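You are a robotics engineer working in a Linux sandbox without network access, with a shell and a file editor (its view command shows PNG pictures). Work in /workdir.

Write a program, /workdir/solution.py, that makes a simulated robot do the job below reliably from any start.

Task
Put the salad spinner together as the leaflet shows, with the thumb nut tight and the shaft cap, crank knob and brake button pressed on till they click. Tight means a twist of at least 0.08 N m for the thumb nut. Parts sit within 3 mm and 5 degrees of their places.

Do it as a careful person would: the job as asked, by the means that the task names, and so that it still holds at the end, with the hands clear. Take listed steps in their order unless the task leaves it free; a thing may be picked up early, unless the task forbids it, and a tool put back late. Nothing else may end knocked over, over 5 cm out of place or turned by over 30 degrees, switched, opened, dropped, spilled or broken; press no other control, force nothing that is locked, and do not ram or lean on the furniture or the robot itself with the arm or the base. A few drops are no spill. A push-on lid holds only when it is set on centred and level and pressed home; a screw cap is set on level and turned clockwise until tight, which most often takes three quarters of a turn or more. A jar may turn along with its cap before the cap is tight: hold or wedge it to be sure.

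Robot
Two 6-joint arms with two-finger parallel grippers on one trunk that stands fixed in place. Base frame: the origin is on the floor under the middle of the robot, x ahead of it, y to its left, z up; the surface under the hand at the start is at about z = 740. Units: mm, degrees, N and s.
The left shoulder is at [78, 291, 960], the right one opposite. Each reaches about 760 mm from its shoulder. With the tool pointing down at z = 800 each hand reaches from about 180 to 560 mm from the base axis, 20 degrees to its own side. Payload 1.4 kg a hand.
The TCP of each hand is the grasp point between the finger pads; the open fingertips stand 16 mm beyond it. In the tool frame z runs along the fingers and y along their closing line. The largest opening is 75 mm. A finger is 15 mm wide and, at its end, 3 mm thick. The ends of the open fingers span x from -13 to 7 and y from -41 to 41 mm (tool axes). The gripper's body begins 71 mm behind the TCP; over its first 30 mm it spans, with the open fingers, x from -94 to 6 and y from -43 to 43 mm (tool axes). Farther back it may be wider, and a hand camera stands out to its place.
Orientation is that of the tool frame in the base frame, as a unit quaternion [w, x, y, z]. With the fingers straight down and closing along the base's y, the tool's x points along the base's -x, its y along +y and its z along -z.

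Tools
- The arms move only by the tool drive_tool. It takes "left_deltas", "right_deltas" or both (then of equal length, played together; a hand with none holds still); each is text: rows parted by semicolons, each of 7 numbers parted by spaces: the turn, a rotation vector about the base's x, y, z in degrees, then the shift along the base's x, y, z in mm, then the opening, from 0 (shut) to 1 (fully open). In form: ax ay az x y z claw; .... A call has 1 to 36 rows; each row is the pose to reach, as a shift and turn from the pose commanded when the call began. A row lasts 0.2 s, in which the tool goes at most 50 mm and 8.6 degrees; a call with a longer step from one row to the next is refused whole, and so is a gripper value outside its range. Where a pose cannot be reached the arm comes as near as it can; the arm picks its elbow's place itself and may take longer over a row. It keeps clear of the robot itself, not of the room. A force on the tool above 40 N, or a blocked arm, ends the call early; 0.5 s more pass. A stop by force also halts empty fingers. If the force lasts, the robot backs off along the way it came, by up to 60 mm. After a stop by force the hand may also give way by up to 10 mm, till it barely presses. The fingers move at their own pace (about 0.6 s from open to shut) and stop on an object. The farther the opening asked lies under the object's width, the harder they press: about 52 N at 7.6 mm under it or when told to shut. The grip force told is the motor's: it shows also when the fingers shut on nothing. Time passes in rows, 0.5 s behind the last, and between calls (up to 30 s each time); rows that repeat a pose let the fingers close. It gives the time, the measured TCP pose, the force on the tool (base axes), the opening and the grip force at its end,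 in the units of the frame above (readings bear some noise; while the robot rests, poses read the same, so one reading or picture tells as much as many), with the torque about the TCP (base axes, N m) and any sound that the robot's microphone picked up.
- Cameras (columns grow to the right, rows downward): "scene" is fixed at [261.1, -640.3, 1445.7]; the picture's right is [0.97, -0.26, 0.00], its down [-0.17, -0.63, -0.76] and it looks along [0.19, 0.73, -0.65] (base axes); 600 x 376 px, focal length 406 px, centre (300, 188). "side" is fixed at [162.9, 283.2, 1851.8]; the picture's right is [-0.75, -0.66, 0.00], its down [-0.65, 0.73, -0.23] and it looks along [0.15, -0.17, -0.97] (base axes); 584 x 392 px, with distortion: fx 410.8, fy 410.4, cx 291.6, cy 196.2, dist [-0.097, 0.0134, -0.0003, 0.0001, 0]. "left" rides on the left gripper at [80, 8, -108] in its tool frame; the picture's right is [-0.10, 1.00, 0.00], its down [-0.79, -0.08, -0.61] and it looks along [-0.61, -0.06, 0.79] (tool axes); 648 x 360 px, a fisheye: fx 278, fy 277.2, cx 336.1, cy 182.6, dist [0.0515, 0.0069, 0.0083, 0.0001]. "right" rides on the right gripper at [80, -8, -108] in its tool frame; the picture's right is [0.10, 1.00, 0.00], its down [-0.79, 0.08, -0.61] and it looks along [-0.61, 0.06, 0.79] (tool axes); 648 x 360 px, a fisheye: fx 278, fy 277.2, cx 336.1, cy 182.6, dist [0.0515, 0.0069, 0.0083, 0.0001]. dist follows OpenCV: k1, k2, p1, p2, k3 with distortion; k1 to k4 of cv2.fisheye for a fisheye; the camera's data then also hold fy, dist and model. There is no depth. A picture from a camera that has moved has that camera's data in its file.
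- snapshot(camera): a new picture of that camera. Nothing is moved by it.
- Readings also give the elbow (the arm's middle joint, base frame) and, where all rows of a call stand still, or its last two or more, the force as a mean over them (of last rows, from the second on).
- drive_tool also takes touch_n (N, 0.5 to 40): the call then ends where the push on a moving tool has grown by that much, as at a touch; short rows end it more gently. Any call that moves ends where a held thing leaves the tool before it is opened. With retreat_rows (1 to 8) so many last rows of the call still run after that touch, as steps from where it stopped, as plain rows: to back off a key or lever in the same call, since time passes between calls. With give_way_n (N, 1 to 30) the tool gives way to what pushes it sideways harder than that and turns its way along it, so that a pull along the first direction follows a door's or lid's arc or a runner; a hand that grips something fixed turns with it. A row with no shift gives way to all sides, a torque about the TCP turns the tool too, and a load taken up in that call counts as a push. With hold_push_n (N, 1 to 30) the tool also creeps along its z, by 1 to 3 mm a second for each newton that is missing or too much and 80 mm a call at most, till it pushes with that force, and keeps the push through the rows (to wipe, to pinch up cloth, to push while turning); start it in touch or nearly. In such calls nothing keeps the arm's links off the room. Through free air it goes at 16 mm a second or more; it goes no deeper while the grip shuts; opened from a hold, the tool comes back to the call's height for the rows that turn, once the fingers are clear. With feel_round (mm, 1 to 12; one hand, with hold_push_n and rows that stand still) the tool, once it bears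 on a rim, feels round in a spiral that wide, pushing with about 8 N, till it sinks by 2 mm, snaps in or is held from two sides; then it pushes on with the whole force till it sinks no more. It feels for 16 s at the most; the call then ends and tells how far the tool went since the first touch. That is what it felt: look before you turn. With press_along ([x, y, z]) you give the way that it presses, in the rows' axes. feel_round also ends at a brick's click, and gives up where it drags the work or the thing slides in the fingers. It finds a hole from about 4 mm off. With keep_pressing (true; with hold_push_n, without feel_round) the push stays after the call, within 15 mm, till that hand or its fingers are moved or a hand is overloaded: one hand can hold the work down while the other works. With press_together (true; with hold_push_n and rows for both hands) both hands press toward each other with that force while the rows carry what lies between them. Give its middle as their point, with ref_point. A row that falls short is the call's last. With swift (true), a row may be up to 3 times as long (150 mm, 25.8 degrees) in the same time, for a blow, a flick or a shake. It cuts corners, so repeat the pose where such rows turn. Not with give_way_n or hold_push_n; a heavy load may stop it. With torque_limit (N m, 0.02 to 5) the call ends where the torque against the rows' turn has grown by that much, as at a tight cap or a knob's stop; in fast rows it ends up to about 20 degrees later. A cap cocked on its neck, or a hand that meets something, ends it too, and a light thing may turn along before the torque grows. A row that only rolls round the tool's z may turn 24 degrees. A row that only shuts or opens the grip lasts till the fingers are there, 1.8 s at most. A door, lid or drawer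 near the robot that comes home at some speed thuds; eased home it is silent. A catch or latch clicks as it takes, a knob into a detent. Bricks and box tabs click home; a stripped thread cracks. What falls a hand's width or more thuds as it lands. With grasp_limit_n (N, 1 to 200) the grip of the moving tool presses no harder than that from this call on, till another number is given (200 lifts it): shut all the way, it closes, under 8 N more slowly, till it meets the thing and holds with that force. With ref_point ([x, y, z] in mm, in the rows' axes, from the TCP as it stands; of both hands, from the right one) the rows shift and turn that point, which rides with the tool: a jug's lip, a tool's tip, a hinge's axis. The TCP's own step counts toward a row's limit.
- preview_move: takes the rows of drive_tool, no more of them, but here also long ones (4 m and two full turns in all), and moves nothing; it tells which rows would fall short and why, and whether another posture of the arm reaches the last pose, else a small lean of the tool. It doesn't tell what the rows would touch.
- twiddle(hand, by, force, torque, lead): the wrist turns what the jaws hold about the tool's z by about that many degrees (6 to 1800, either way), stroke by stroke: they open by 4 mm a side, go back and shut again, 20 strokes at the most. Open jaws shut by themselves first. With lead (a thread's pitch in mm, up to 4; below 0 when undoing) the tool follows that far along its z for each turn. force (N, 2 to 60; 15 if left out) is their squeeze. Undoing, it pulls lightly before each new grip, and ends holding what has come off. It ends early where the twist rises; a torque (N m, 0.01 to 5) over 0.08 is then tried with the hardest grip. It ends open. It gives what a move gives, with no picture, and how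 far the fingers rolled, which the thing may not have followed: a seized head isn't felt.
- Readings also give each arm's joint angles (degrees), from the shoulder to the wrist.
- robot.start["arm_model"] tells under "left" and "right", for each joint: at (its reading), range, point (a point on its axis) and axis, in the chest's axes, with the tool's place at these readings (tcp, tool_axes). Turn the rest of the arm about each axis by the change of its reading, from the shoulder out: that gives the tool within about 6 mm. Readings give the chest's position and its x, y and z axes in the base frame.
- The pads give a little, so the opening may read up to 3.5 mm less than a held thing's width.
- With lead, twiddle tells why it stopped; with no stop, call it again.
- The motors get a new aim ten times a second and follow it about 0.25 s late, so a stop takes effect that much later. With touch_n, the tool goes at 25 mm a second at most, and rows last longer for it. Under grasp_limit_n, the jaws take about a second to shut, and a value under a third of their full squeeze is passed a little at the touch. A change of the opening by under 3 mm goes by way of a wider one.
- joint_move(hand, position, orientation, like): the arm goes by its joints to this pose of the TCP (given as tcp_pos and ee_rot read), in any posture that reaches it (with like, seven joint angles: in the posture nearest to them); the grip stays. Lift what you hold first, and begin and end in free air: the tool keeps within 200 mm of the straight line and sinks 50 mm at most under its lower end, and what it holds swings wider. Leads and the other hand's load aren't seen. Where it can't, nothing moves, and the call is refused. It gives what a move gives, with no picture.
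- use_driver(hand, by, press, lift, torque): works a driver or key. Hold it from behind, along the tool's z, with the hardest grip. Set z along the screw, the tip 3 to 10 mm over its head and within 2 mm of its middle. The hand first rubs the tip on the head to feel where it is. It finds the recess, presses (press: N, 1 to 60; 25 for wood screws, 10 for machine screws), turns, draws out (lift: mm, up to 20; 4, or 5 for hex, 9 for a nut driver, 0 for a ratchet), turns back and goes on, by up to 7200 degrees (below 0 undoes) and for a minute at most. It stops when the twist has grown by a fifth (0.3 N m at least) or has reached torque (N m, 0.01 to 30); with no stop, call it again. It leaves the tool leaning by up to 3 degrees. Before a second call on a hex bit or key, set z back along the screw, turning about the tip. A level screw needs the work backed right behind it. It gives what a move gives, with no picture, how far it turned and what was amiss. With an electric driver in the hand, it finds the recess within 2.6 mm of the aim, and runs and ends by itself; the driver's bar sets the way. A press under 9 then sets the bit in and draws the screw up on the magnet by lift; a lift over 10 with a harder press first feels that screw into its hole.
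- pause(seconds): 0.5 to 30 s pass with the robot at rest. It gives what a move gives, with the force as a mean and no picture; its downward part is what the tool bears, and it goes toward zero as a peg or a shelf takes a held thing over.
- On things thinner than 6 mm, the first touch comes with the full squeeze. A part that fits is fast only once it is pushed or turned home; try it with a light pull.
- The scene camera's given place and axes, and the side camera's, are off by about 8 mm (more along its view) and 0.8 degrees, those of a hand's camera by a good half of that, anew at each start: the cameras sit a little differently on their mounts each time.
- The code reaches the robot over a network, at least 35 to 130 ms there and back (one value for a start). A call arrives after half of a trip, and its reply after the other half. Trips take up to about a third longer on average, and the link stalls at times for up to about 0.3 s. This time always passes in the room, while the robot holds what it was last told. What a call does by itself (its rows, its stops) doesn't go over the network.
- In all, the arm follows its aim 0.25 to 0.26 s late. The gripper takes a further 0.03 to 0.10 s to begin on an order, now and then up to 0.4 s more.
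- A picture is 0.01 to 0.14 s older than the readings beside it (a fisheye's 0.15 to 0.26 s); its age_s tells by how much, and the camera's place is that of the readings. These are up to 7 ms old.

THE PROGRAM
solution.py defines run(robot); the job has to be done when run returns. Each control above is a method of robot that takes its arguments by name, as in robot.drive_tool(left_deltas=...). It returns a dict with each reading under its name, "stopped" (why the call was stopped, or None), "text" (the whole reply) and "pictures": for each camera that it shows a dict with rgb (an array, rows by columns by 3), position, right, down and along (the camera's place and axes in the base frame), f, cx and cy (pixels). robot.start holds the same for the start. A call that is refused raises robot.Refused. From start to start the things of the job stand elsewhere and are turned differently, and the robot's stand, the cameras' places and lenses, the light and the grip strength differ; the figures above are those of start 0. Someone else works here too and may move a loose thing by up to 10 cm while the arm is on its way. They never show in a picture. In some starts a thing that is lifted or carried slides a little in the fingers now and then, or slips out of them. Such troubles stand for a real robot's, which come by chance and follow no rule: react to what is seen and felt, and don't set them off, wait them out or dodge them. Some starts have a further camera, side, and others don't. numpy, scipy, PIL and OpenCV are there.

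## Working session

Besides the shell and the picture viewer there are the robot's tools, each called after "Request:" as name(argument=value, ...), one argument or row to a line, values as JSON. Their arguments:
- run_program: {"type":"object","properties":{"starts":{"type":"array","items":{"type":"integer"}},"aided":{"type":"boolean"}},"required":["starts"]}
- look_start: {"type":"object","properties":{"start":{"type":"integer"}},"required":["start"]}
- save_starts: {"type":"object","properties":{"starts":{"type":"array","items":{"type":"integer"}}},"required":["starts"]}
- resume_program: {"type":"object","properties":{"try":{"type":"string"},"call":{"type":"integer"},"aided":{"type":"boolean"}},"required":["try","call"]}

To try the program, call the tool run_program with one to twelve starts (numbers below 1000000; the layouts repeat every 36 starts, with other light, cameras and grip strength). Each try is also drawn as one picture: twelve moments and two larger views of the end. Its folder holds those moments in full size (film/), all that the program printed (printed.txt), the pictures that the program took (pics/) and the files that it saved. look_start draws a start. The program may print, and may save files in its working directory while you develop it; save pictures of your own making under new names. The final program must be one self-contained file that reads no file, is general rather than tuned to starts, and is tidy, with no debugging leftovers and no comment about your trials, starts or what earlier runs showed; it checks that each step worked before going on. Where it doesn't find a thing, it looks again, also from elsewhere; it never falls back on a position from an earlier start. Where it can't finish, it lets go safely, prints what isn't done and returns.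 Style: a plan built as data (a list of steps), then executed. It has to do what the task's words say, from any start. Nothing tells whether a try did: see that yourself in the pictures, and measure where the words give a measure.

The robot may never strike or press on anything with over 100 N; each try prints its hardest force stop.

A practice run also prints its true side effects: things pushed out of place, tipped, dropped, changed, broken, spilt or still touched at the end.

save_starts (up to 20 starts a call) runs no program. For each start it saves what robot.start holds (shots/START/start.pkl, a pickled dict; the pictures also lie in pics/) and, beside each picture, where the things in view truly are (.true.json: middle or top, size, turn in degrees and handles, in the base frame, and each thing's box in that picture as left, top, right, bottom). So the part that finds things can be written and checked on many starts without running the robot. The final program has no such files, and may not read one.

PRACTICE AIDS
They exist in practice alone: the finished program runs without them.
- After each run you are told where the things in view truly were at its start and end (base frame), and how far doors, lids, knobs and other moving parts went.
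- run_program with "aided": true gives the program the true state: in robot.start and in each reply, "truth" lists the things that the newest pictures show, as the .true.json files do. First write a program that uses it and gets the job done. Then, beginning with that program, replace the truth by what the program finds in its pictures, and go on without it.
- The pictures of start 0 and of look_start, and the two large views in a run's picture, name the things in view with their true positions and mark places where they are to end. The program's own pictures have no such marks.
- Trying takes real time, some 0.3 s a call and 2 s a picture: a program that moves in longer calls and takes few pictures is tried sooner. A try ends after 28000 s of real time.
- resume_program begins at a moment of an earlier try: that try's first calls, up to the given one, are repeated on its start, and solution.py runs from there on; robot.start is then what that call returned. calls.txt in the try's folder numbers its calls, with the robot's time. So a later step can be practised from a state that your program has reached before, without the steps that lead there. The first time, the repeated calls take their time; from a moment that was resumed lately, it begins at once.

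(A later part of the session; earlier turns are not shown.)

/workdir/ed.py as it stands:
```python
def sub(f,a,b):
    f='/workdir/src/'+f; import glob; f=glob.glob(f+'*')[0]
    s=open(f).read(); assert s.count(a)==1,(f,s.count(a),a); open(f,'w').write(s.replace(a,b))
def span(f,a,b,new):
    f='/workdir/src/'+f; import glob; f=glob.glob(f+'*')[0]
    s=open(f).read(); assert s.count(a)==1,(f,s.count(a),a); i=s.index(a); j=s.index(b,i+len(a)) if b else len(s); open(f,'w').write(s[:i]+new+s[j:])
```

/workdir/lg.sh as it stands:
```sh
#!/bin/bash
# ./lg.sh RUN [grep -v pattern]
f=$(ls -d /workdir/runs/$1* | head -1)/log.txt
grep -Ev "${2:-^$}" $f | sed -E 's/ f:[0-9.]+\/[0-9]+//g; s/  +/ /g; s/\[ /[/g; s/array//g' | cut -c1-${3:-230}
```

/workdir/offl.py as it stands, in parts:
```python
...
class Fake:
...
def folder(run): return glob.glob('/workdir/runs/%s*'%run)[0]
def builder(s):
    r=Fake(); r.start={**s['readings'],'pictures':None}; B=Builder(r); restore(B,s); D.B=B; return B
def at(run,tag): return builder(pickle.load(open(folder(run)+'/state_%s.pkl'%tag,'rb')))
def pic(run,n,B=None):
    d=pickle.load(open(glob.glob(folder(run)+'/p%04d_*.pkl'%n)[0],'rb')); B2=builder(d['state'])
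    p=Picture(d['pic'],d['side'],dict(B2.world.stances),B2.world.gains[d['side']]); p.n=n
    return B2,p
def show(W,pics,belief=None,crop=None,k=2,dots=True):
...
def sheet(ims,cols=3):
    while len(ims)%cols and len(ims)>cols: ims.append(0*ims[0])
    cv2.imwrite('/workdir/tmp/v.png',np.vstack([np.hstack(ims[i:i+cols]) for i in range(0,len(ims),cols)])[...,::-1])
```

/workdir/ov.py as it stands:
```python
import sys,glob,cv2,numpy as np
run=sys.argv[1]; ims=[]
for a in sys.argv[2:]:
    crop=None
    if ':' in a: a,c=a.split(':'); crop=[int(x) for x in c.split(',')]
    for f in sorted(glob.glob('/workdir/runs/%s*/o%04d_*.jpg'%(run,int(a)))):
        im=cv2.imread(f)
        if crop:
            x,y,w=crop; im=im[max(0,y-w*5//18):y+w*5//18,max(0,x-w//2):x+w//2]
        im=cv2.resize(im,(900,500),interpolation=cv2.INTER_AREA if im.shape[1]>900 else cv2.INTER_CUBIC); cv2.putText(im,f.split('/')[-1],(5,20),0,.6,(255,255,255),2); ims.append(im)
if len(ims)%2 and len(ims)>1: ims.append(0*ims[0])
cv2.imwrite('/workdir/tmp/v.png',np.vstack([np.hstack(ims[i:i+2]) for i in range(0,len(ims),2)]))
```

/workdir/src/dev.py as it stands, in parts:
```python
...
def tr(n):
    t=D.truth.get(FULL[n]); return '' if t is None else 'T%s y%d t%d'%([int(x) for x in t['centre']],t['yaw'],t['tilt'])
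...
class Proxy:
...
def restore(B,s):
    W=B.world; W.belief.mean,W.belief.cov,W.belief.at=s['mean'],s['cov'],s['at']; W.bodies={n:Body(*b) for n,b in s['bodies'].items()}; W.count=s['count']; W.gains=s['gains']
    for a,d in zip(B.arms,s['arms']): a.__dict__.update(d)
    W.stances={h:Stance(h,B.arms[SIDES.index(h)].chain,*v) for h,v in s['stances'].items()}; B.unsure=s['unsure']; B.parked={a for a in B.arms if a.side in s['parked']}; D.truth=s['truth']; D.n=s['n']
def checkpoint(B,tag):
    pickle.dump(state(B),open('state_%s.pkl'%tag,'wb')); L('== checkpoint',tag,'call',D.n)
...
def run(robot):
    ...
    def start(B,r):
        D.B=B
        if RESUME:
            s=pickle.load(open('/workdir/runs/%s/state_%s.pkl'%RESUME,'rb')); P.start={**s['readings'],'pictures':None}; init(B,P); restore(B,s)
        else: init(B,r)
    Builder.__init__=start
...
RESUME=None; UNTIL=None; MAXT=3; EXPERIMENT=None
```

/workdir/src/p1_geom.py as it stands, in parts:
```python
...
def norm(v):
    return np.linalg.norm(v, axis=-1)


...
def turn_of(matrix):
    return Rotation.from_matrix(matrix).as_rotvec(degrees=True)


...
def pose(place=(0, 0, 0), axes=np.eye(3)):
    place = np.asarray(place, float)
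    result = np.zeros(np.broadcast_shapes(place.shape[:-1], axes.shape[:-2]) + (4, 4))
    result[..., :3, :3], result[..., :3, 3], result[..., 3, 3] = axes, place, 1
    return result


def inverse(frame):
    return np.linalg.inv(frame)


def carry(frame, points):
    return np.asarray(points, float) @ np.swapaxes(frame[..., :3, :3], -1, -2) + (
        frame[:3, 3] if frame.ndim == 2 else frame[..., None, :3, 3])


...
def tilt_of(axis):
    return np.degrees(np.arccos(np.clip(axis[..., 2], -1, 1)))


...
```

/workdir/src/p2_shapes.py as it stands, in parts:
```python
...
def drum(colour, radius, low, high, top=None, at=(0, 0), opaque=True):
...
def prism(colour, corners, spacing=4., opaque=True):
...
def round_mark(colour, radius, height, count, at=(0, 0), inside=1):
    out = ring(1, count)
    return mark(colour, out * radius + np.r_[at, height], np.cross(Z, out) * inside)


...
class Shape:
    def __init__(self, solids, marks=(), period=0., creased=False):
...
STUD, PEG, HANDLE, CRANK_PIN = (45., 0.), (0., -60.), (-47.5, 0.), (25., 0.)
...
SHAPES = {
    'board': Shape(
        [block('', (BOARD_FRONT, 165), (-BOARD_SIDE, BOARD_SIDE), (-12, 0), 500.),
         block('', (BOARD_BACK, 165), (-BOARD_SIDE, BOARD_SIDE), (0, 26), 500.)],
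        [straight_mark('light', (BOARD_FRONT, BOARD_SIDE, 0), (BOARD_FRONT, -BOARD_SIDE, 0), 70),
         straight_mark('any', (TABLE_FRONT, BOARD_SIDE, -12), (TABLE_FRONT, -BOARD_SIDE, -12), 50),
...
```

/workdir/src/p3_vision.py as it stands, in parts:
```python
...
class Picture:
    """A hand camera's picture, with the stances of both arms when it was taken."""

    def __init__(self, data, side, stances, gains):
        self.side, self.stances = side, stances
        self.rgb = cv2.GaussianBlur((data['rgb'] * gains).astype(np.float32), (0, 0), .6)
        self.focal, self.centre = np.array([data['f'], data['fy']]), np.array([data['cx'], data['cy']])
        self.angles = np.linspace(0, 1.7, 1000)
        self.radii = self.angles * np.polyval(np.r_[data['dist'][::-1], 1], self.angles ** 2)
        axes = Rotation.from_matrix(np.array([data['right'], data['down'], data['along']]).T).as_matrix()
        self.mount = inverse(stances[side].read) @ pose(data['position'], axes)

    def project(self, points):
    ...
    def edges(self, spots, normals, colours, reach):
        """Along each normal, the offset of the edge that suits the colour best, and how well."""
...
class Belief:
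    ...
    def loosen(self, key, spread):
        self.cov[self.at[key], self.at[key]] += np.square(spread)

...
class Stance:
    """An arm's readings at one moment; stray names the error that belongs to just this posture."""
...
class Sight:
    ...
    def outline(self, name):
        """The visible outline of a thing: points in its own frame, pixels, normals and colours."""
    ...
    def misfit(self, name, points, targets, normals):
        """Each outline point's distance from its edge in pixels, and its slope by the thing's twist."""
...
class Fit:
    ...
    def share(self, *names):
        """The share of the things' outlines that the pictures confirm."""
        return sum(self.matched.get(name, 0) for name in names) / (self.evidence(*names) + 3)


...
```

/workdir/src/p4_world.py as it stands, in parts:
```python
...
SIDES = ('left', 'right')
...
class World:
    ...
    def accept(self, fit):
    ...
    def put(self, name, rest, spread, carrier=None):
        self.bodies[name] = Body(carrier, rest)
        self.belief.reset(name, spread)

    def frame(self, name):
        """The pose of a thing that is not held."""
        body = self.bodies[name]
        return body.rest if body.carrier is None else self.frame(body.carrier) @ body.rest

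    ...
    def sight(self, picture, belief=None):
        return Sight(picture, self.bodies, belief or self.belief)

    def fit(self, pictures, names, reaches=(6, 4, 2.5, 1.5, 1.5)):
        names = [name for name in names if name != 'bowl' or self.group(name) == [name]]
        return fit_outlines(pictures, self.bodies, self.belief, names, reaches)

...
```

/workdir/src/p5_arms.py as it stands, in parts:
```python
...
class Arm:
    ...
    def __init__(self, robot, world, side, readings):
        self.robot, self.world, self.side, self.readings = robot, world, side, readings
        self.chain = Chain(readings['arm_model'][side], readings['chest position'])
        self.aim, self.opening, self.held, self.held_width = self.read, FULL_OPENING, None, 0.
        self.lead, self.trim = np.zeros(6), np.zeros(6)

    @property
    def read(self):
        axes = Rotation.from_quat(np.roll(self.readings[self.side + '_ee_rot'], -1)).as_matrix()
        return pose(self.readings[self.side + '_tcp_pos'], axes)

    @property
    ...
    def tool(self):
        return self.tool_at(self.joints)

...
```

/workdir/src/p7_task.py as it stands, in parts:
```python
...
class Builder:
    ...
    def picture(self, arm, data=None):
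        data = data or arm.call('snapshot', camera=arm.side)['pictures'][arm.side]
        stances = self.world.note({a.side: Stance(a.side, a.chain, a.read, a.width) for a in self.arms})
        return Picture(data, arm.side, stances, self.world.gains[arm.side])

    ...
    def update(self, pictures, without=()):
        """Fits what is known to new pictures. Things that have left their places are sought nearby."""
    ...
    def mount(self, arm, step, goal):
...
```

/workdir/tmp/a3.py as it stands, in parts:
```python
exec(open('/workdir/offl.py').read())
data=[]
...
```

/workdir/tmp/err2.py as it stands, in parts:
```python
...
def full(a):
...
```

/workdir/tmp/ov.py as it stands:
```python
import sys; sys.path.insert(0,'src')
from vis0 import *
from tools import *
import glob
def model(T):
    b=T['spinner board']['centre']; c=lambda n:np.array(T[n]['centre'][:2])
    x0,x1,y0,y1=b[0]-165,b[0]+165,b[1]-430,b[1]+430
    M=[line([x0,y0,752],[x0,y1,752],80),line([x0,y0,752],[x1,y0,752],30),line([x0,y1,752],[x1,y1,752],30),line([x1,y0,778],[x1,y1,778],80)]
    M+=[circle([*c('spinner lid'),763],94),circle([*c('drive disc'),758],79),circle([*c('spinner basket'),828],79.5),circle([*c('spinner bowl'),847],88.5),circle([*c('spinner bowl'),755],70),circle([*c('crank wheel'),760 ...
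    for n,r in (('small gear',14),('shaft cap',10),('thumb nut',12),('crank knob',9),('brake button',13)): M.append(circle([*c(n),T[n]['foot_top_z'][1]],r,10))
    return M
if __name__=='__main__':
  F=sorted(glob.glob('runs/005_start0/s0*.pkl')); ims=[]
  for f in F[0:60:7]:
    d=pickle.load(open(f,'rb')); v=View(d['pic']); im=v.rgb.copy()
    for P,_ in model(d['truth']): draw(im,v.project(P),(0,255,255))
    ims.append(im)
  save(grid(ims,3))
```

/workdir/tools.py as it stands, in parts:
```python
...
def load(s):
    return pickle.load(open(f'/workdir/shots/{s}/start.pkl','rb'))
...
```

```bash
cd /workdir; python3 ov.py 023 198:620,280,800 199:650,280,700 220:650,230,600 255:650,230,600 132:620,280,500 316:650,280,700
```

```text
(no output)
```

View /workdir/tmp/v.png

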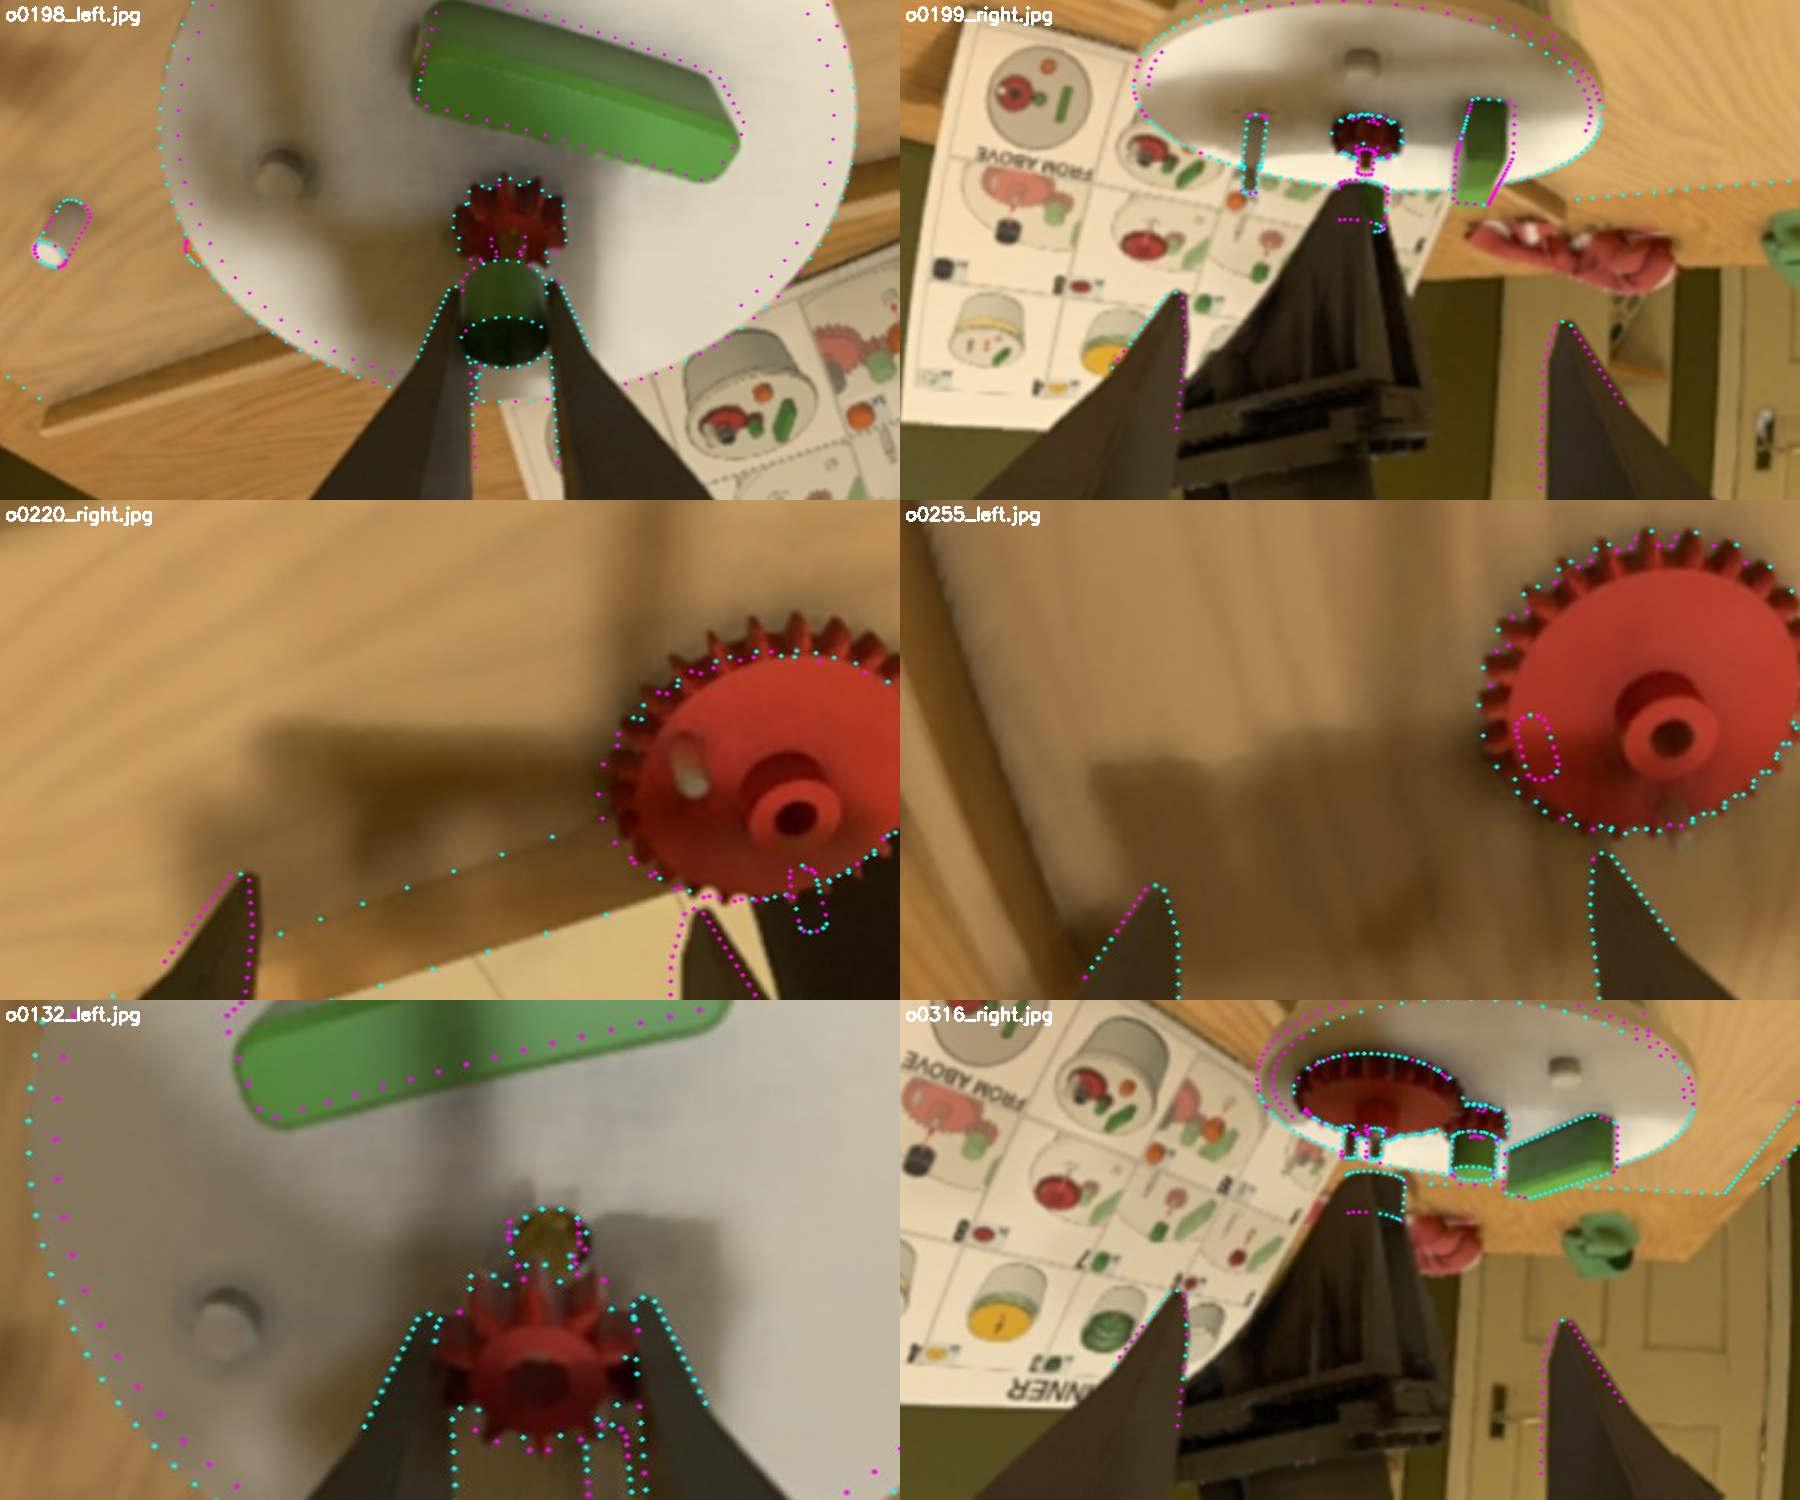

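```bash
cd /workdir && cat > tmp/a4.py <<'E'
exec(open('/workdir/offl.py').read())
import re
for run in ('021','023'):
 for f in sorted(glob.glob(folder(run)+'/p*_right.pkl')):
    n=int(re.findall(r'p(\d+)_',f)[-1])
    B,p=pic(run,n); 
    if run=='021': B.world.belief=at('021','basket').world.belief; B.world.bodies={}; p.stances={h:Stance(h,s.chain,s.read,s.width) for h,s in p.stances.items()}
    S=B.world.sight(p); out=[]
    for way in (1,-1):
        nm=(p.side,way); P,uv,N,c=S.outline(nm)
        if len(P)<5: continue
        off,w=p.edges(uv,N,np.full(len(c),'any'),4); m,J=S.misfit(nm,P,uv+off[:,None]*N,N)
        A=J[:,:3]@S.frame(nm)[0][:3,:3]; g=(w>.15)&(abs(A[:,1])>1)
        inner=abs(P[:,1])<.1
        out.append([np.round(np.median((-m/A[:,1])[g&k]),2).item() if (g&k).any() else None for k in (inner,~inner)])
    print(run,n,p.stances[p.side].width,out,np.round(B.world.belief['right','mount'],2).tolist(),'y-tilt %.2f'%B.arms[1].tool[2,1])
E
python3 tmp/a4.py
```

```text
Traceback (most recent call last):
  File "/workdir/tmp/a4.py", line 16, in <module>
    print(run,n,p.stances[p.side].width,out,np.round(B.world.belief['right','mount'],2).tolist(),'y-tilt %.2f'%B.arms[1].tool[2,1])
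                                                                                                               ^^^^^^^^^^^^^^
  File "sol", line 1022, in tool
  File "sol", line 1032, in tool_at
  File "sol", line 1029, in errors
  File "sol", line 470, in __getitem__
KeyError: ('stray', 2)
```

```bash
cd /workdir && sed -i "s/,'y-tilt %.2f'%B.arms\[1\].tool\[2,1\])/,'y-tilt %.2f'%B.arms[1].read[2,1])/" tmp/a4.py && python3 tmp/a4.py
```

```text
021 0 74.9 [[0.04, -0.43], [-0.02, 0.43]] [1.49, -4.18, 2.58, 0.28, 0.24, 0.29] y-tilt 0.00
021 17 74.9 [[-0.01, -0.59], [-0.15, 0.21]] [1.49, -4.18, 2.58, 0.28, 0.24, 0.29] y-tilt -0.00
021 19 74.9 [[0.47, 0.21], [0.05, 0.11]] [1.49, -4.18, 2.58, 0.28, 0.24, 0.29] y-tilt -0.01
021 21 74.9 [[-0.04, -0.14], [-0.37, -0.36]] [1.49, -4.18, 2.58, 0.28, 0.24, 0.29] y-tilt 0.00
021 23 74.9 [[0.2, -0.42], [0.21, 0.68]] [1.49, -4.18, 2.58, 0.28, 0.24, 0.29] y-tilt 0.00
021 26 74.9 [[0.44, 0.41], [-0.14, -0.07]] [1.49, -4.18, 2.58, 0.28, 0.24, 0.29] y-tilt 0.00
023 87 35.9 [[-0.3, -0.36], [-0.56, -0.32]] [1.4, -4.11, 2.64, 0.3, 0.28, 0.28] y-tilt 0.04
023 97 15.6 [[0.64, 0.7], [0.33, 0.41]] [2.17, -4.06, 2.57, 0.3, -0.0, 0.37] y-tilt 0.02
023 103 15.6 [[0.51, 0.71], [0.12, 0.25]] [2.15, -4.11, 2.57, 0.29, 0.01, 0.37] y-tilt 0.01
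023 111 29.7 [[0.06, 0.5], [0.03, 0.07]] [2.13, -4.14, 2.57, 0.27, 0.02, 0.37] y-tilt 0.02
023 133 75.2 [[0.4, 0.44], [0.16, -0.1]] [1.86, -4.14, 2.57, 0.26, 0.11, 0.32] y-tilt 0.01
023 163 75.2 [[0.55, 0.68], [0.66, 0.47]] [1.94, -4.19, 2.62, 0.24, 0.07, 0.32] y-tilt -0.02
023 174 75.2 [[0.5, 0.71], [0.52, 0.43]] [1.87, -4.15, 2.61, 0.26, 0.1, 0.33] y-tilt -0.02
023 178 75.2 [[-0.07, -0.14], [-0.16, -0.04]] [1.88, -4.14, 2.6, 0.26, 0.09, 0.33] y-tilt 0.02
023 181 75.2 [[-0.04, -0.55], [0.32, 0.69]] [1.83, -4.11, 2.57, 0.27, 0.11, 0.32] y-tilt 0.04
023 199 75.2 [[0.98, 1.12], [0.72, 0.43]] [1.75, -4.07, 2.54, 0.28, 0.15, 0.32] y-tilt 0.01
023 213 75.2 [[0.35, 0.34], [-0.16, -0.25]] [1.76, -4.1, 2.53, 0.27, 0.14, 0.32] y-tilt 0.01
023 217 75.2 [[0.25, 0.18], [0.02, -0.0]] [1.76, -4.12, 2.6, 0.26, 0.13, 0.32] y-tilt 0.02
023 220 75.2 [[1.89, 1.29], [1.3, 1.65]] [1.74, -4.1, 2.62, 0.26, 0.14, 0.32] y-tilt -0.04
023 275 75.2 [[0.16, 0.38], [-0.17, -0.29]] [1.74, -4.16, 2.62, 0.24, 0.14, 0.32] y-tilt -0.02
023 280 75.2 [[0.38, 0.73], [-0.11, -0.19]] [1.69, -4.14, 2.64, 0.24, 0.16, 0.32] y-tilt -0.02
023 289 75.2 [[0.17, 0.57], [-0.12, -0.15]] [1.67, -4.13, 2.66, 0.25, 0.17, 0.31] y-tilt -0.02
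023 294 75.2 [[-0.25, -0.13], [-0.22, -0.39]] [1.67, -4.11, 2.68, 0.25, 0.17, 0.3] y-tilt 0.01
023 297 75.2 [[0.13, -0.78], [0.58, 1.32]] [1.63, -4.08, 2.66, 0.26, 0.19, 0.29] y-tilt 0.04
023 316 75.2 [[1.14, 1.08], [0.48, 0.47]] [1.56, -4.1, 2.66, 0.25, 0.21, 0.3] y-tilt -0.02
023 331 75.2 [[1.14, 1.14], [0.58, 0.52]] [1.54, -4.1, 2.66, 0.25, 0.22, 0.3] y-tilt -0.02
023 340 75.2 [[0.33, 0.37], [-0.16, -0.06]] [1.54, -4.1, 2.65, 0.25, 0.22, 0.3] y-tilt -0.01
```

```bash
cd /workdir && cat > tmp/a4.py <<'E'
exec(open('/workdir/offl.py').read())
import re
for side in SIDES:
  m0=pic('021',0)[1].mount if 0 else None
  for run in ('021','023'):
   for f in sorted(glob.glob(folder(run)+'/p*_%s.pkl'%side))[:18]:
    n=int(re.findall(r'p(\d+)_',f)[-1]); d=pickle.load(open(f,'rb')); B=builder(d['state']); p=Picture(d['pic'],side,B.world.stances,1)
    if m0 is None: m0=p.mount; print(side,np.round(m0[:3,3],2).tolist())
    e=p.mount@inverse(m0); print(n,np.round(e[:3,3],1).tolist(),round(float(norm(turn_of(e[:3,:3]))),2),end=' | ')
  print()
print(d['pic'].keys(), d['pic']['position'],d['pic']['right'])
E
python3 tmp/a4.py
```

```text
left [80.3, 8.01, -108.29]
0 [0.0, 0.0, 0.0] 0.0 | 4 [0.0, -0.1, -0.2] 0.19 | 6 [-0.4, -0.0, -0.0] 0.14 | 8 [-0.1, -0.4, -0.3] 0.13 | 10 [-0.1, -0.3, -0.2] 0.12 | 13 [-0.4, -0.2, -0.1] 0.07 | 31 [0.4, -0.3, 0.2] 0.1 | 39 [-0.1, -0.3, 0.1] 0.06 | 43 [-0.1, -0.2, -0.2] 0.06 | 49 [-0.0, -0.4, 0.2] 0.1 | 52 [-0.3, 0.2, 0.1] 0.08 | 60 [0.2, -0.5, 0.0] 0.14 | 69 [-0.2, -0.4, -0.0] 0.15 | 72 [-0.4, 0.1, -0.4] 0.11 | 75 [-0.5, -0.3, -0.2] 0.15 | 78 [-0.4, -0.1, -0.6] 0.14 | 81 [-0.6, -0.5, -0.2] 0.08 | 84 [-0.3, 0.1, -0.0] 0.09 | 80 [-0.3, 0.3, 0.0] 0.1 | 82 [-0.2, -0.5, -0.3] 0.13 | 98 [-0.4, -0.7, -0.0] 0.12 | 104 [-0.5, -0.6, -0.2] 0.1 | 112 [-0.5, -0.5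, -0.1] 0.08 | 117 [0.1, -0.0, 0.2] 0.09 | 119 [-0.2, -0.6, -0.0] 0.11 | 121 [-0.2, -0.2, -0.2] 0.09 | 132 [-0.0, -0.4, 0.0] 0.09 | 144 [-0.1, 0.3, 0.2] 0.04 | 147 [-0.1, 0.4, 0.5] 0.25 | 150 [-0.3, -0.0, -0.1] 0.04 | 162 [-0.4, -0.4, -0.4] 0.06 | 166 [-0.5, -0.1, -0.3] 0.07 | 173 [-0.3, 0.2, -0.2] 0.15 | 187 [-0.3, -0.4, -0.2] 0.12 | 198 [-0.3, -0.4, -0.2] 0.01 | 203 [-0.3, -0.3, -0.3] 0.09 | 
right [79.61, -8.67, -106.58]
0 [0.0, 0.0, -0.0] 0.0 | 17 [0.0, -0.2, -0.2] 0.06 | 19 [0.7, 0.2, -0.5] 0.07 | 21 [0.7, -0.3, -0.2] 0.05 | 23 [-0.2, 0.1, -0.1] 0.1 | 26 [0.9, 0.1, -0.6] 0.13 | 87 [0.5, -0.5, -0.4] 0.07 | 97 [1.3, 0.3, -1.0] 0.05 | 103 [1.5, 0.2, -1.0] 0.11 | 111 [1.3, -0.0, -0.9] 0.06 | 133 [1.3, 0.0, -0.9] 0.09 | 163 [1.2, 0.4, -1.0] 0.13 | 174 [1.2, 0.4, -0.9] 0.12 | 178 [0.9, -0.2, -0.6] 0.07 | 181 [0.0, 0.0, 0.1] 0.13 | 199 [1.5, 0.7, -0.8] 0.09 | 213 [1.4, -0.1, -1.0] 0.08 | 217 [1.1, -0.0, -0.7] 0.09 | 220 [1.2, 1.7, -0.3] 0.17 | 275 [1.6, -0.0, -0.9] 0.12 | 280 [1.5, 0.0, -1.0] 0.12 | 289 [1.5, -0.0, -1.0] 0.13 | 294 [1.0, -0.4, -0.1] 0.03 | 297 [-0.4, 0.3, -0.1] 0.02 | 
dict_keys(['position', 'right', 'down', 'along', 'f', 'cx', 'cy', 'fy', 'dist', 'model', 'age_s', 'rgb']) [257.3 -64.6 898.4] [0.6 0.8 0. ]
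```

```bash
cd /workdir && cat > tmp/a4.py <<'E'
exec(open('/workdir/offl.py').read())
import re
np.set_printoptions(precision=2)
for side in SIDES:
  R=[];M=[];J=[];N=[];W=[]
  for run in ('021','023'):
   for f in sorted(glob.glob(folder(run)+'/p*_%s.pkl'%side))[:40]:
    n=int(re.findall(r'p(\d+)_',f)[-1]); d=pickle.load(open(f,'rb')); B=builder(d['state']); p=Picture(d['pic'],side,B.world.stances,1)
    s=B.world.stances[side]; R.append(s.read[:3,:3]); M.append(p.mount); J.append(s.joints); N.append(n)
  R=np.array(R);M=np.array(M);J=np.array(J)
  A=np.concatenate([np.c_[np.eye(3),r.T] for r in R]); b=M[:,:3,3].ravel(); x=np.linalg.lstsq(A,b,rcond=None)[0]
  print(side,'sd',M[:,:3,3].std(0),'world-offset model',x,'res',(b-A@x).reshape(-1,3).std(0))
  w=turn_of(M[:,:3,:3]@M[0,:3,:3].T); x=np.linalg.lstsq(A,w.ravel(),rcond=None)[0]; print('rot sd',w.std(0),x,(w.ravel()-A@x).reshape(-1,3).std(0))
  F=np.c_[np.ones(len(J)),J-J.mean(0)]; x=np.linalg.lstsq(F,M[:,:3,3],rcond=None)[0]; print('joint model',(x[1:]*100).T,'res',(M[:,:3,3]-F@x).std(0))
E
python3 tmp/a4.py
```

```text
left sd [0.24 0.33 0.21] world-offset model [  79.84    7.85 -107.91   -0.39   -0.      0.44] res [0.2  0.26 0.2 ]
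rot sd [0.06 0.06 0.06] [ 0.05  0.05 -0.08  0.05 -0.02 -0.05] [0.05 0.05 0.06]
joint model [[ 0.09  0.81  1.02  0.74 -0.66  0.2 ]
 [-0.65 -0.72 -0.58 -0.16  0.88  0.25]
 [ 0.02  1.51  1.44  0.85 -0.44  0.16]] res [0.23 0.25 0.18]
right sd [0.58 0.45 0.44] world-offset model [  79.76   -7.84 -107.7     0.08   -1.     -0.88] res [0.16 0.21 0.16]
rot sd [0.06 0.04 0.04] [ 0.04  0.09  0.03  0.02 -0.05  0.03] [0.05 0.04 0.04]
joint model [[ 0.74 -1.41 -1.5  -1.7  -0.54 -0.77]
 [ 1.35  0.69  1.07  1.15 -1.81 -0.46]
 [-0.21  1.32  1.55  1.29  1.59 -0.03]] res [0.19 0.28 0.16]
```

```bash
cd /workdir && python3 - <<'E'
exec(open('/workdir/ed.py').read())
sub('p3','''    def __init__(self, data, side, stances, gains):
        self.side, self.stances = side, stances
''','''    def __init__(self, data, side, stances, mount, gains):
        self.side, self.stances, self.mount = side, stances, mount
''')
sub('p3','''        axes = Rotation.from_matrix(np.array([data['right'], data['down'], data['along']]).T).as_matrix()
        self.mount = inverse(stances[side].read) @ pose(data['position'], axes)
''','')
sub('p5','''        self.lead, self.trim = np.zeros(6), np.zeros(6)

    @property
    def read''','''        self.lead, self.trim = np.zeros(6), np.zeros(6)
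        camera = readings['pictures'][side]
        axes = Rotation.from_matrix(np.array([camera['right'], camera['down'], camera['along']]).T).as_matrix()
        self.mount = inverse(self.read) @ pose(camera['position'], axes)

    @property
    def read''')
sub('p7',"Picture(data, arm.side, stances, self.world.gains[arm.side])","Picture(data, arm.side, stances, arm.mount, self.world.gains[arm.side])")
sub('dev',"P.start={**s['readings'],'pictures':None}; init(B,P); restore(B,s)","P.start=first(RESUME[0]); init(B,P); restore(B,s)")
sub('dev',"    for a,d in zip(B.arms,s['arms']): a.__dict__.update(d)","    B.arms[0].readings.update(s['readings'])\n    for a,d in zip(B.arms,s['arms']): a.__dict__.update(d)")
sub('dev',"def checkpoint(","def first(run):\n    own='/workdir/tmp/first_%s.pkl'%run.split('start')[-1]\n    return pickle.load(open(own if os.path.exists(own) else '/workdir/shots/%s/start.pkl'%run.split('start')[-1],'rb'))\ndef checkpoint(")
sub('dev',"        else: init(B,r)","        else: init(B,r); pickle.dump(r.start,open('first.pkl','wb'))")
sub('dev',"own='/workdir/tmp/first_%s.pkl'%run.split('start')[-1]\n    return pickle.load(open(own if os.path.exists(own) else '/workdir/shots/%s/start.pkl'%run.split('start')[-1],'rb'))","k=run.split('start')[-1]\n    return pickle.load(open((glob.glob('/workdir/runs/*_start%s/first.pkl'%k)+['/workdir/shots/%s/start.pkl'%k])[0],'rb'))")
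s=open('offl.py').read()
s=s.replace("def builder(s):\n    r=Fake(); r.start={**s['readings'],'pictures':None};","def builder(s,run):\n    r=Fake(); r.start=first(folder(run));").replace("'rb')))\ndef pic","'rb')),run)\ndef pic").replace("builder(d['state'])","builder(d['state'],run)").replace("dict(B2.world.stances),","dict(B2.world.stances),B2.arms[SIDES.index(d['side'])].mount,")
s+='''
def pics(run,*ns):
    B,p=pic(run,ns[-1]); P=[pic(run,n)[1] for n in ns[:-1]]+[p]
    return B,P
'''
open('offl.py','w').write(s)
E
cat > tmp/a5.py <<'E'
exec(open('/workdir/offl.py').read())
full=SHAPES['lid']
rim=Shape([drum('', 93.5, 3, 11.1)],[round_mark('white',93.5,11.1,96)])
ims=[]
for ns in ((198,199),(132,133),(97,98),(315,316)):
    B,P=pics('023',*ns); W=B.world
    for k in list(W.bodies):
        if k in('bowl','basket'): continue
    W.belief.loosen('lid',[3,3,2,1,1,0])
    SHAPES['lid']=rim; f=W.fit(P,['lid','board']); print(f.share('lid'),f.belief['lid']); W.accept(f); SHAPES['lid']=full
    T=W.sight(P[0]).frame('lid')[0]; print(T[:3,3],tilt_of(T[:3,2]),tr('lid'))
    if ns[0] in(198,97): ims+=show(W,P,crop=carry(T,[-40,0,20]),k=4)+show(W,P[:1],crop=carry(T,[20,-50,15]),k=4)
    if ns[0]==315: ims+=show(W,P[:1],crop=carry(T,[-40,0,20]),k=4)+show(W,P[1:],crop=carry(T,[-20,-50,15]),k=5)
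    if ns[0]==132: ims+=show(W,P[1:],crop=carry(T,[0,-30,15]),k=5)
sheet(ims)
E
python3 tmp/a5.py
```

```text
0.8430161161571276 [-0.4  3.  -0.3 -0.5 -0.1  0. ]
[491.5 164.4 838.8] 0.42135955127919067 T[494, 162, 860] y-38 t0
0.8619931376397917 [-0.9  2.  -0.2 -0.3  0.1  0. ]
[490.  165.3 839. ] 0.3943656920930468 T[492, 163, 860] y-38 t0
0.679835859473884 [-2.2  0.   0.3 -0.2 -0.8  0.7]
[480.2 158.  866.8] 2.765268283421783 T[484, 157, 888] y-38 t3
0.6873071950932047 [-3.4  2.  -1.2 -0.1 -0.6 -0. ]
[489.9 164.3 837.9] 0.32102741747379354 T[493, 161, 860] y-38 t0
```

View /workdir/tmp/v.png

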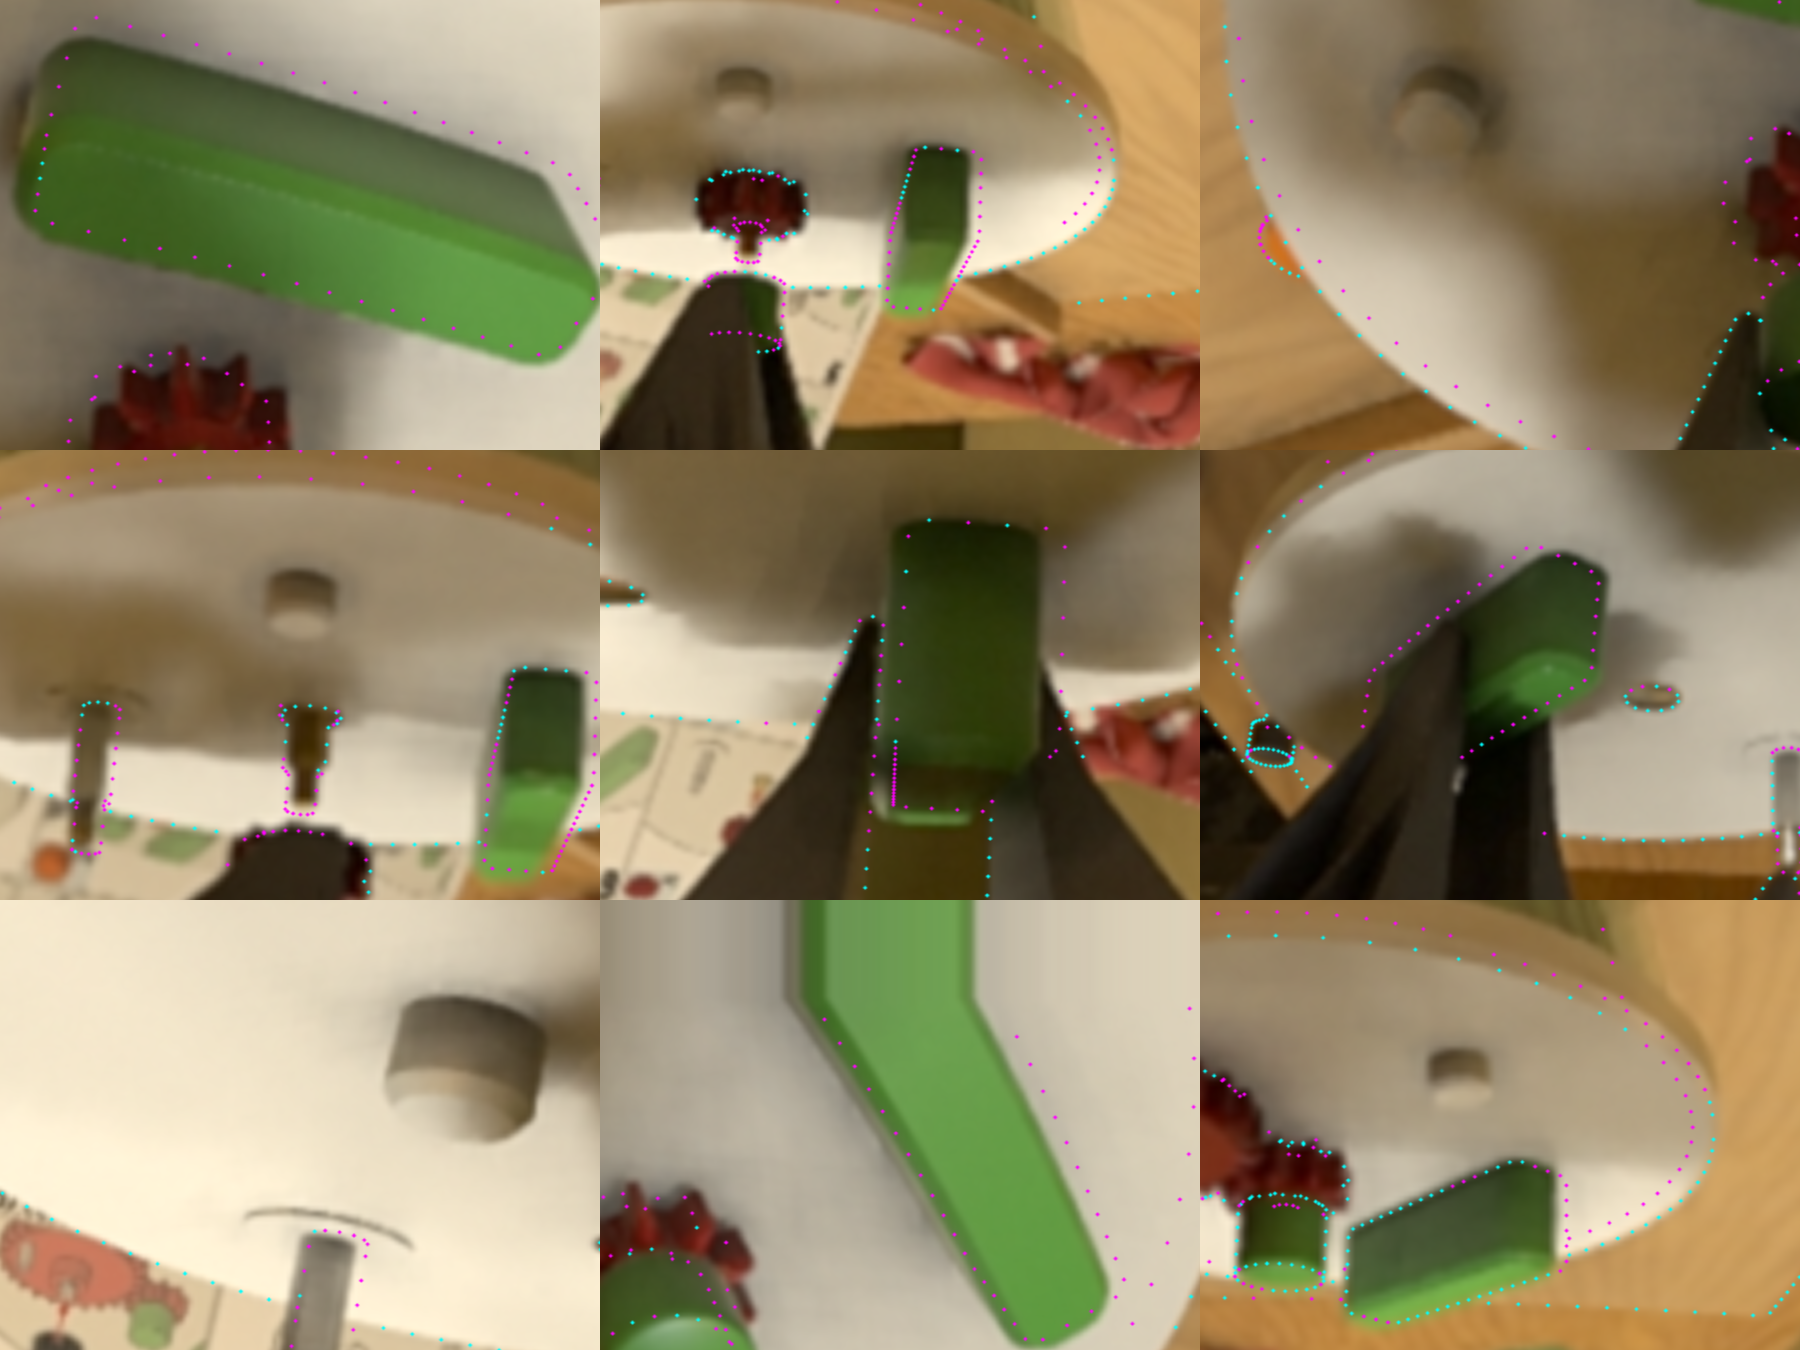

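```bash
cd /workdir && cat > tmp/a5.py <<'E'
exec(open('/workdir/offl.py').read())
np.set_printoptions(precision=1)
def rounded(hx,hy,r,z):
    return [(sx*(hx-r+r*math.cos(a)),sy*(hy-r+r*math.sin(a)),z) for sx in(1,-1) for sy in(1,-1) for a in np.radians((0,45,90))]
def handle(hx=8,hy=32,r=4,top=33,ch=2): return Shape([prism('green',np.add(rounded(hx,hy,r,11)+rounded(hx,hy,r,top-ch)+rounded(hx-ch,hy-ch,r-ch+.01,top),(-47.5,0,0)),3.)])
def peg(r=6.5,top=19): return Shape([drum('any',r,11.2,top,at=PEG)],creased=True)
def stud(r=4,r2=3,top=43): return Shape([drum('any', r, 11.2, 32, at=STUD), drum('any', r2, 32, top, at=STUD)])
def rim(r=93.5): return Shape([drum('', r, 3, 11.1)],[round_mark('white',r,11.1,96)])
def hole(r=6.2): return Shape([drum('', 1, 5, 6)],[round_mark('any',r,11.2,16)])
SHAPES.update(lid=rim(),handle=handle(),peg=peg(),stud=stud(),hole=hole())
sets=[('023',x) for x in((198,199),(132,133),(97,98),(103,104),(111,112),(162,163),(173,174),(274,275),(315,316),(330,331),(339,340))]
data=[]
for run,ns in sets:
    B,P=pics(run,*ns); W=B.world
    W.belief.loosen('lid',[3,3,2,1,1,3]); parts=['handle','peg','stud','hole']
    W.put('handle',np.eye(4),[2,2,2,0,0,0],'lid'); W.put('stud',np.eye(4),[2,0,1,0,0,0],'lid'); W.put('peg',np.eye(4),[2,2,2,0,0,0],'lid'); W.put('hole',np.eye(4),[1,1,0,0,0,0],'lid')
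    f=W.fit(P,['lid','board']+parts); print(ns,round(f.share('lid'),2),*['%s %.2f %s'%(k,f.share(k),f.belief[k][:3]) for k in parts]); W.accept(f); data.append((W,P))
def score(k):
    m=e=0
    for W,P in data:
        W.belief.loosen(k,[.3,.3,.3,0,0,0]); f=W.fit(P,[k],(1.5,1.5)); m+=f.matched.get(k,0); e+=f.expected.get(k,0)
    return round(m/e,3)
for k,fn,opts in (('lid',rim,dict(r=(93,93.5,94))),('handle',handle,dict(hx=(7.5,8,8.5),hy=(31,32,33),r=(3,5,7),ch=(1,2,3))),('peg',peg,dict(r=(5.5,6,6.5,7),top=(17,18,19,20,21))),('stud',stud,dict(r=(3.5,4,4.5),r2=(2,2.5,3),top=(42,43,44))),('hole',hole,dict(r=(5.7,6.2,6.7)))):
    for o,vals in opts.items():
        out=[]
        for v in vals: SHAPES[k]=fn(**{o:v}); out.append((v,float(score(k))))
        print(k,o,out)
    SHAPES[k]=fn()
E
python3 tmp/a5.py
```

```text
(198, 199) 0.88 handle 0.78 [2.3 1.9 2.8] peg 0.58 [-0.8 -0.7 -1. ] stud 0.54 [ 1.3  0.  -1.7] hole 0.00 [0. 0. 0.]
(132, 133) 0.87 handle 0.76 [2.3 1.8 2.4] peg 0.56 [ 0.4 -0.3 -0. ] stud 0.41 [1.5 0.  0.6] hole 0.67 [0.  0.1 0. ]
(97, 98) 0.77 handle 0.63 [ 2.2 -1.7  2.4] peg 0.27 [ 1.1 -0.1  0. ] stud 0.43 [ 1.3  0.  -0.1] hole 0.69 [ 0.1 -0.1  0. ]
(103, 104) 0.68 handle 0.57 [ 0.4 -1.4  2.9] peg 0.18 [-1.  -0.2 -1.3] stud 0.49 [ 1.6  0.  -0. ] hole 0.70 [-0.1  0.4  0. ]
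(111, 112) 0.78 handle 0.76 [1.7 1.6 1.9] peg 0.32 [ 2.6 -0.1  0.2] stud 0.44 [2.3 0.  0.1] hole 0.50 [ 0.6 -0.2  0. ]
(162, 163) 0.79 handle 0.75 [0.7 1.4 1.6] peg 0.54 [0.2 0.3 1.5] stud 0.50 [-0.3  0.   0.2] hole 0.59 [-0.   1.3  0. ]
(173, 174) 0.75 handle 0.81 [1.8 2.2 1.6] peg 0.55 [ 0.  -0.1 -1.2] stud 0.36 [ 0.2  0.  -1. ] hole 0.00 [0. 0. 0.]
(274, 275) 0.7 handle 0.90 [0.1 2.2 2.1] peg 0.49 [0.1 0.9 0.7] stud 0.00 [0. 0. 0.] hole 0.45 [ 0.  -0.2  0. ]
(315, 316) 0.63 handle 0.87 [0.8 1.4 1. ] peg 0.44 [ 0.6 -0.1 -1.2] stud 0.37 [ 3.   0.  -0.6] hole 0.00 [0. 0. 0.]
(330, 331) 0.72 handle 0.87 [1.8 0.8 1.7] peg 0.47 [ 0.1 -0.4 -1.1] stud 0.49 [ 2.6 -0.  -1.6] hole 0.00 [0. 0. 0.]
(339, 340) 0.74 handle 0.74 [ 0.2 -0.  -2.2] peg 0.56 [ 0.2  0.1 -2. ] stud 0.44 [ 0.8  0.  -0.9] hole 0.00 [0. 0. 0.]
lid r [(93, 0.749), (93.5, 0.793), (94, 0.721)]
handle hx [(7.5, 0.857), (8, 0.861), (8.5, 0.832)]
handle hy [(31, 0.844), (32, 0.86), (33, 0.866)]
handle r [(3, 0.866), (5, 0.859), (7, 0.833)]
handle ch [(1, 0.828), (2, 0.864), (3, 0.869)]
peg r [(5.5, 0.688), (6, 0.749), (6.5, 0.673), (7, 0.581)]
peg top [(17, 0.524), (18, 0.639), (19, 0.672), (20, 0.601), (21, 0.373)]
stud r [(3.5, 0.543), (4, 0.579), (4.5, 0.541)]
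stud r2 [(2, 0.593), (2.5, 0.633), (3, 0.576)]
stud top [(42, 0.613), (43, 0.574), (44, 0.563)]
hole r [(5.7, 0.729), (6.2, 0.786), (6.7, 0.868)]
```

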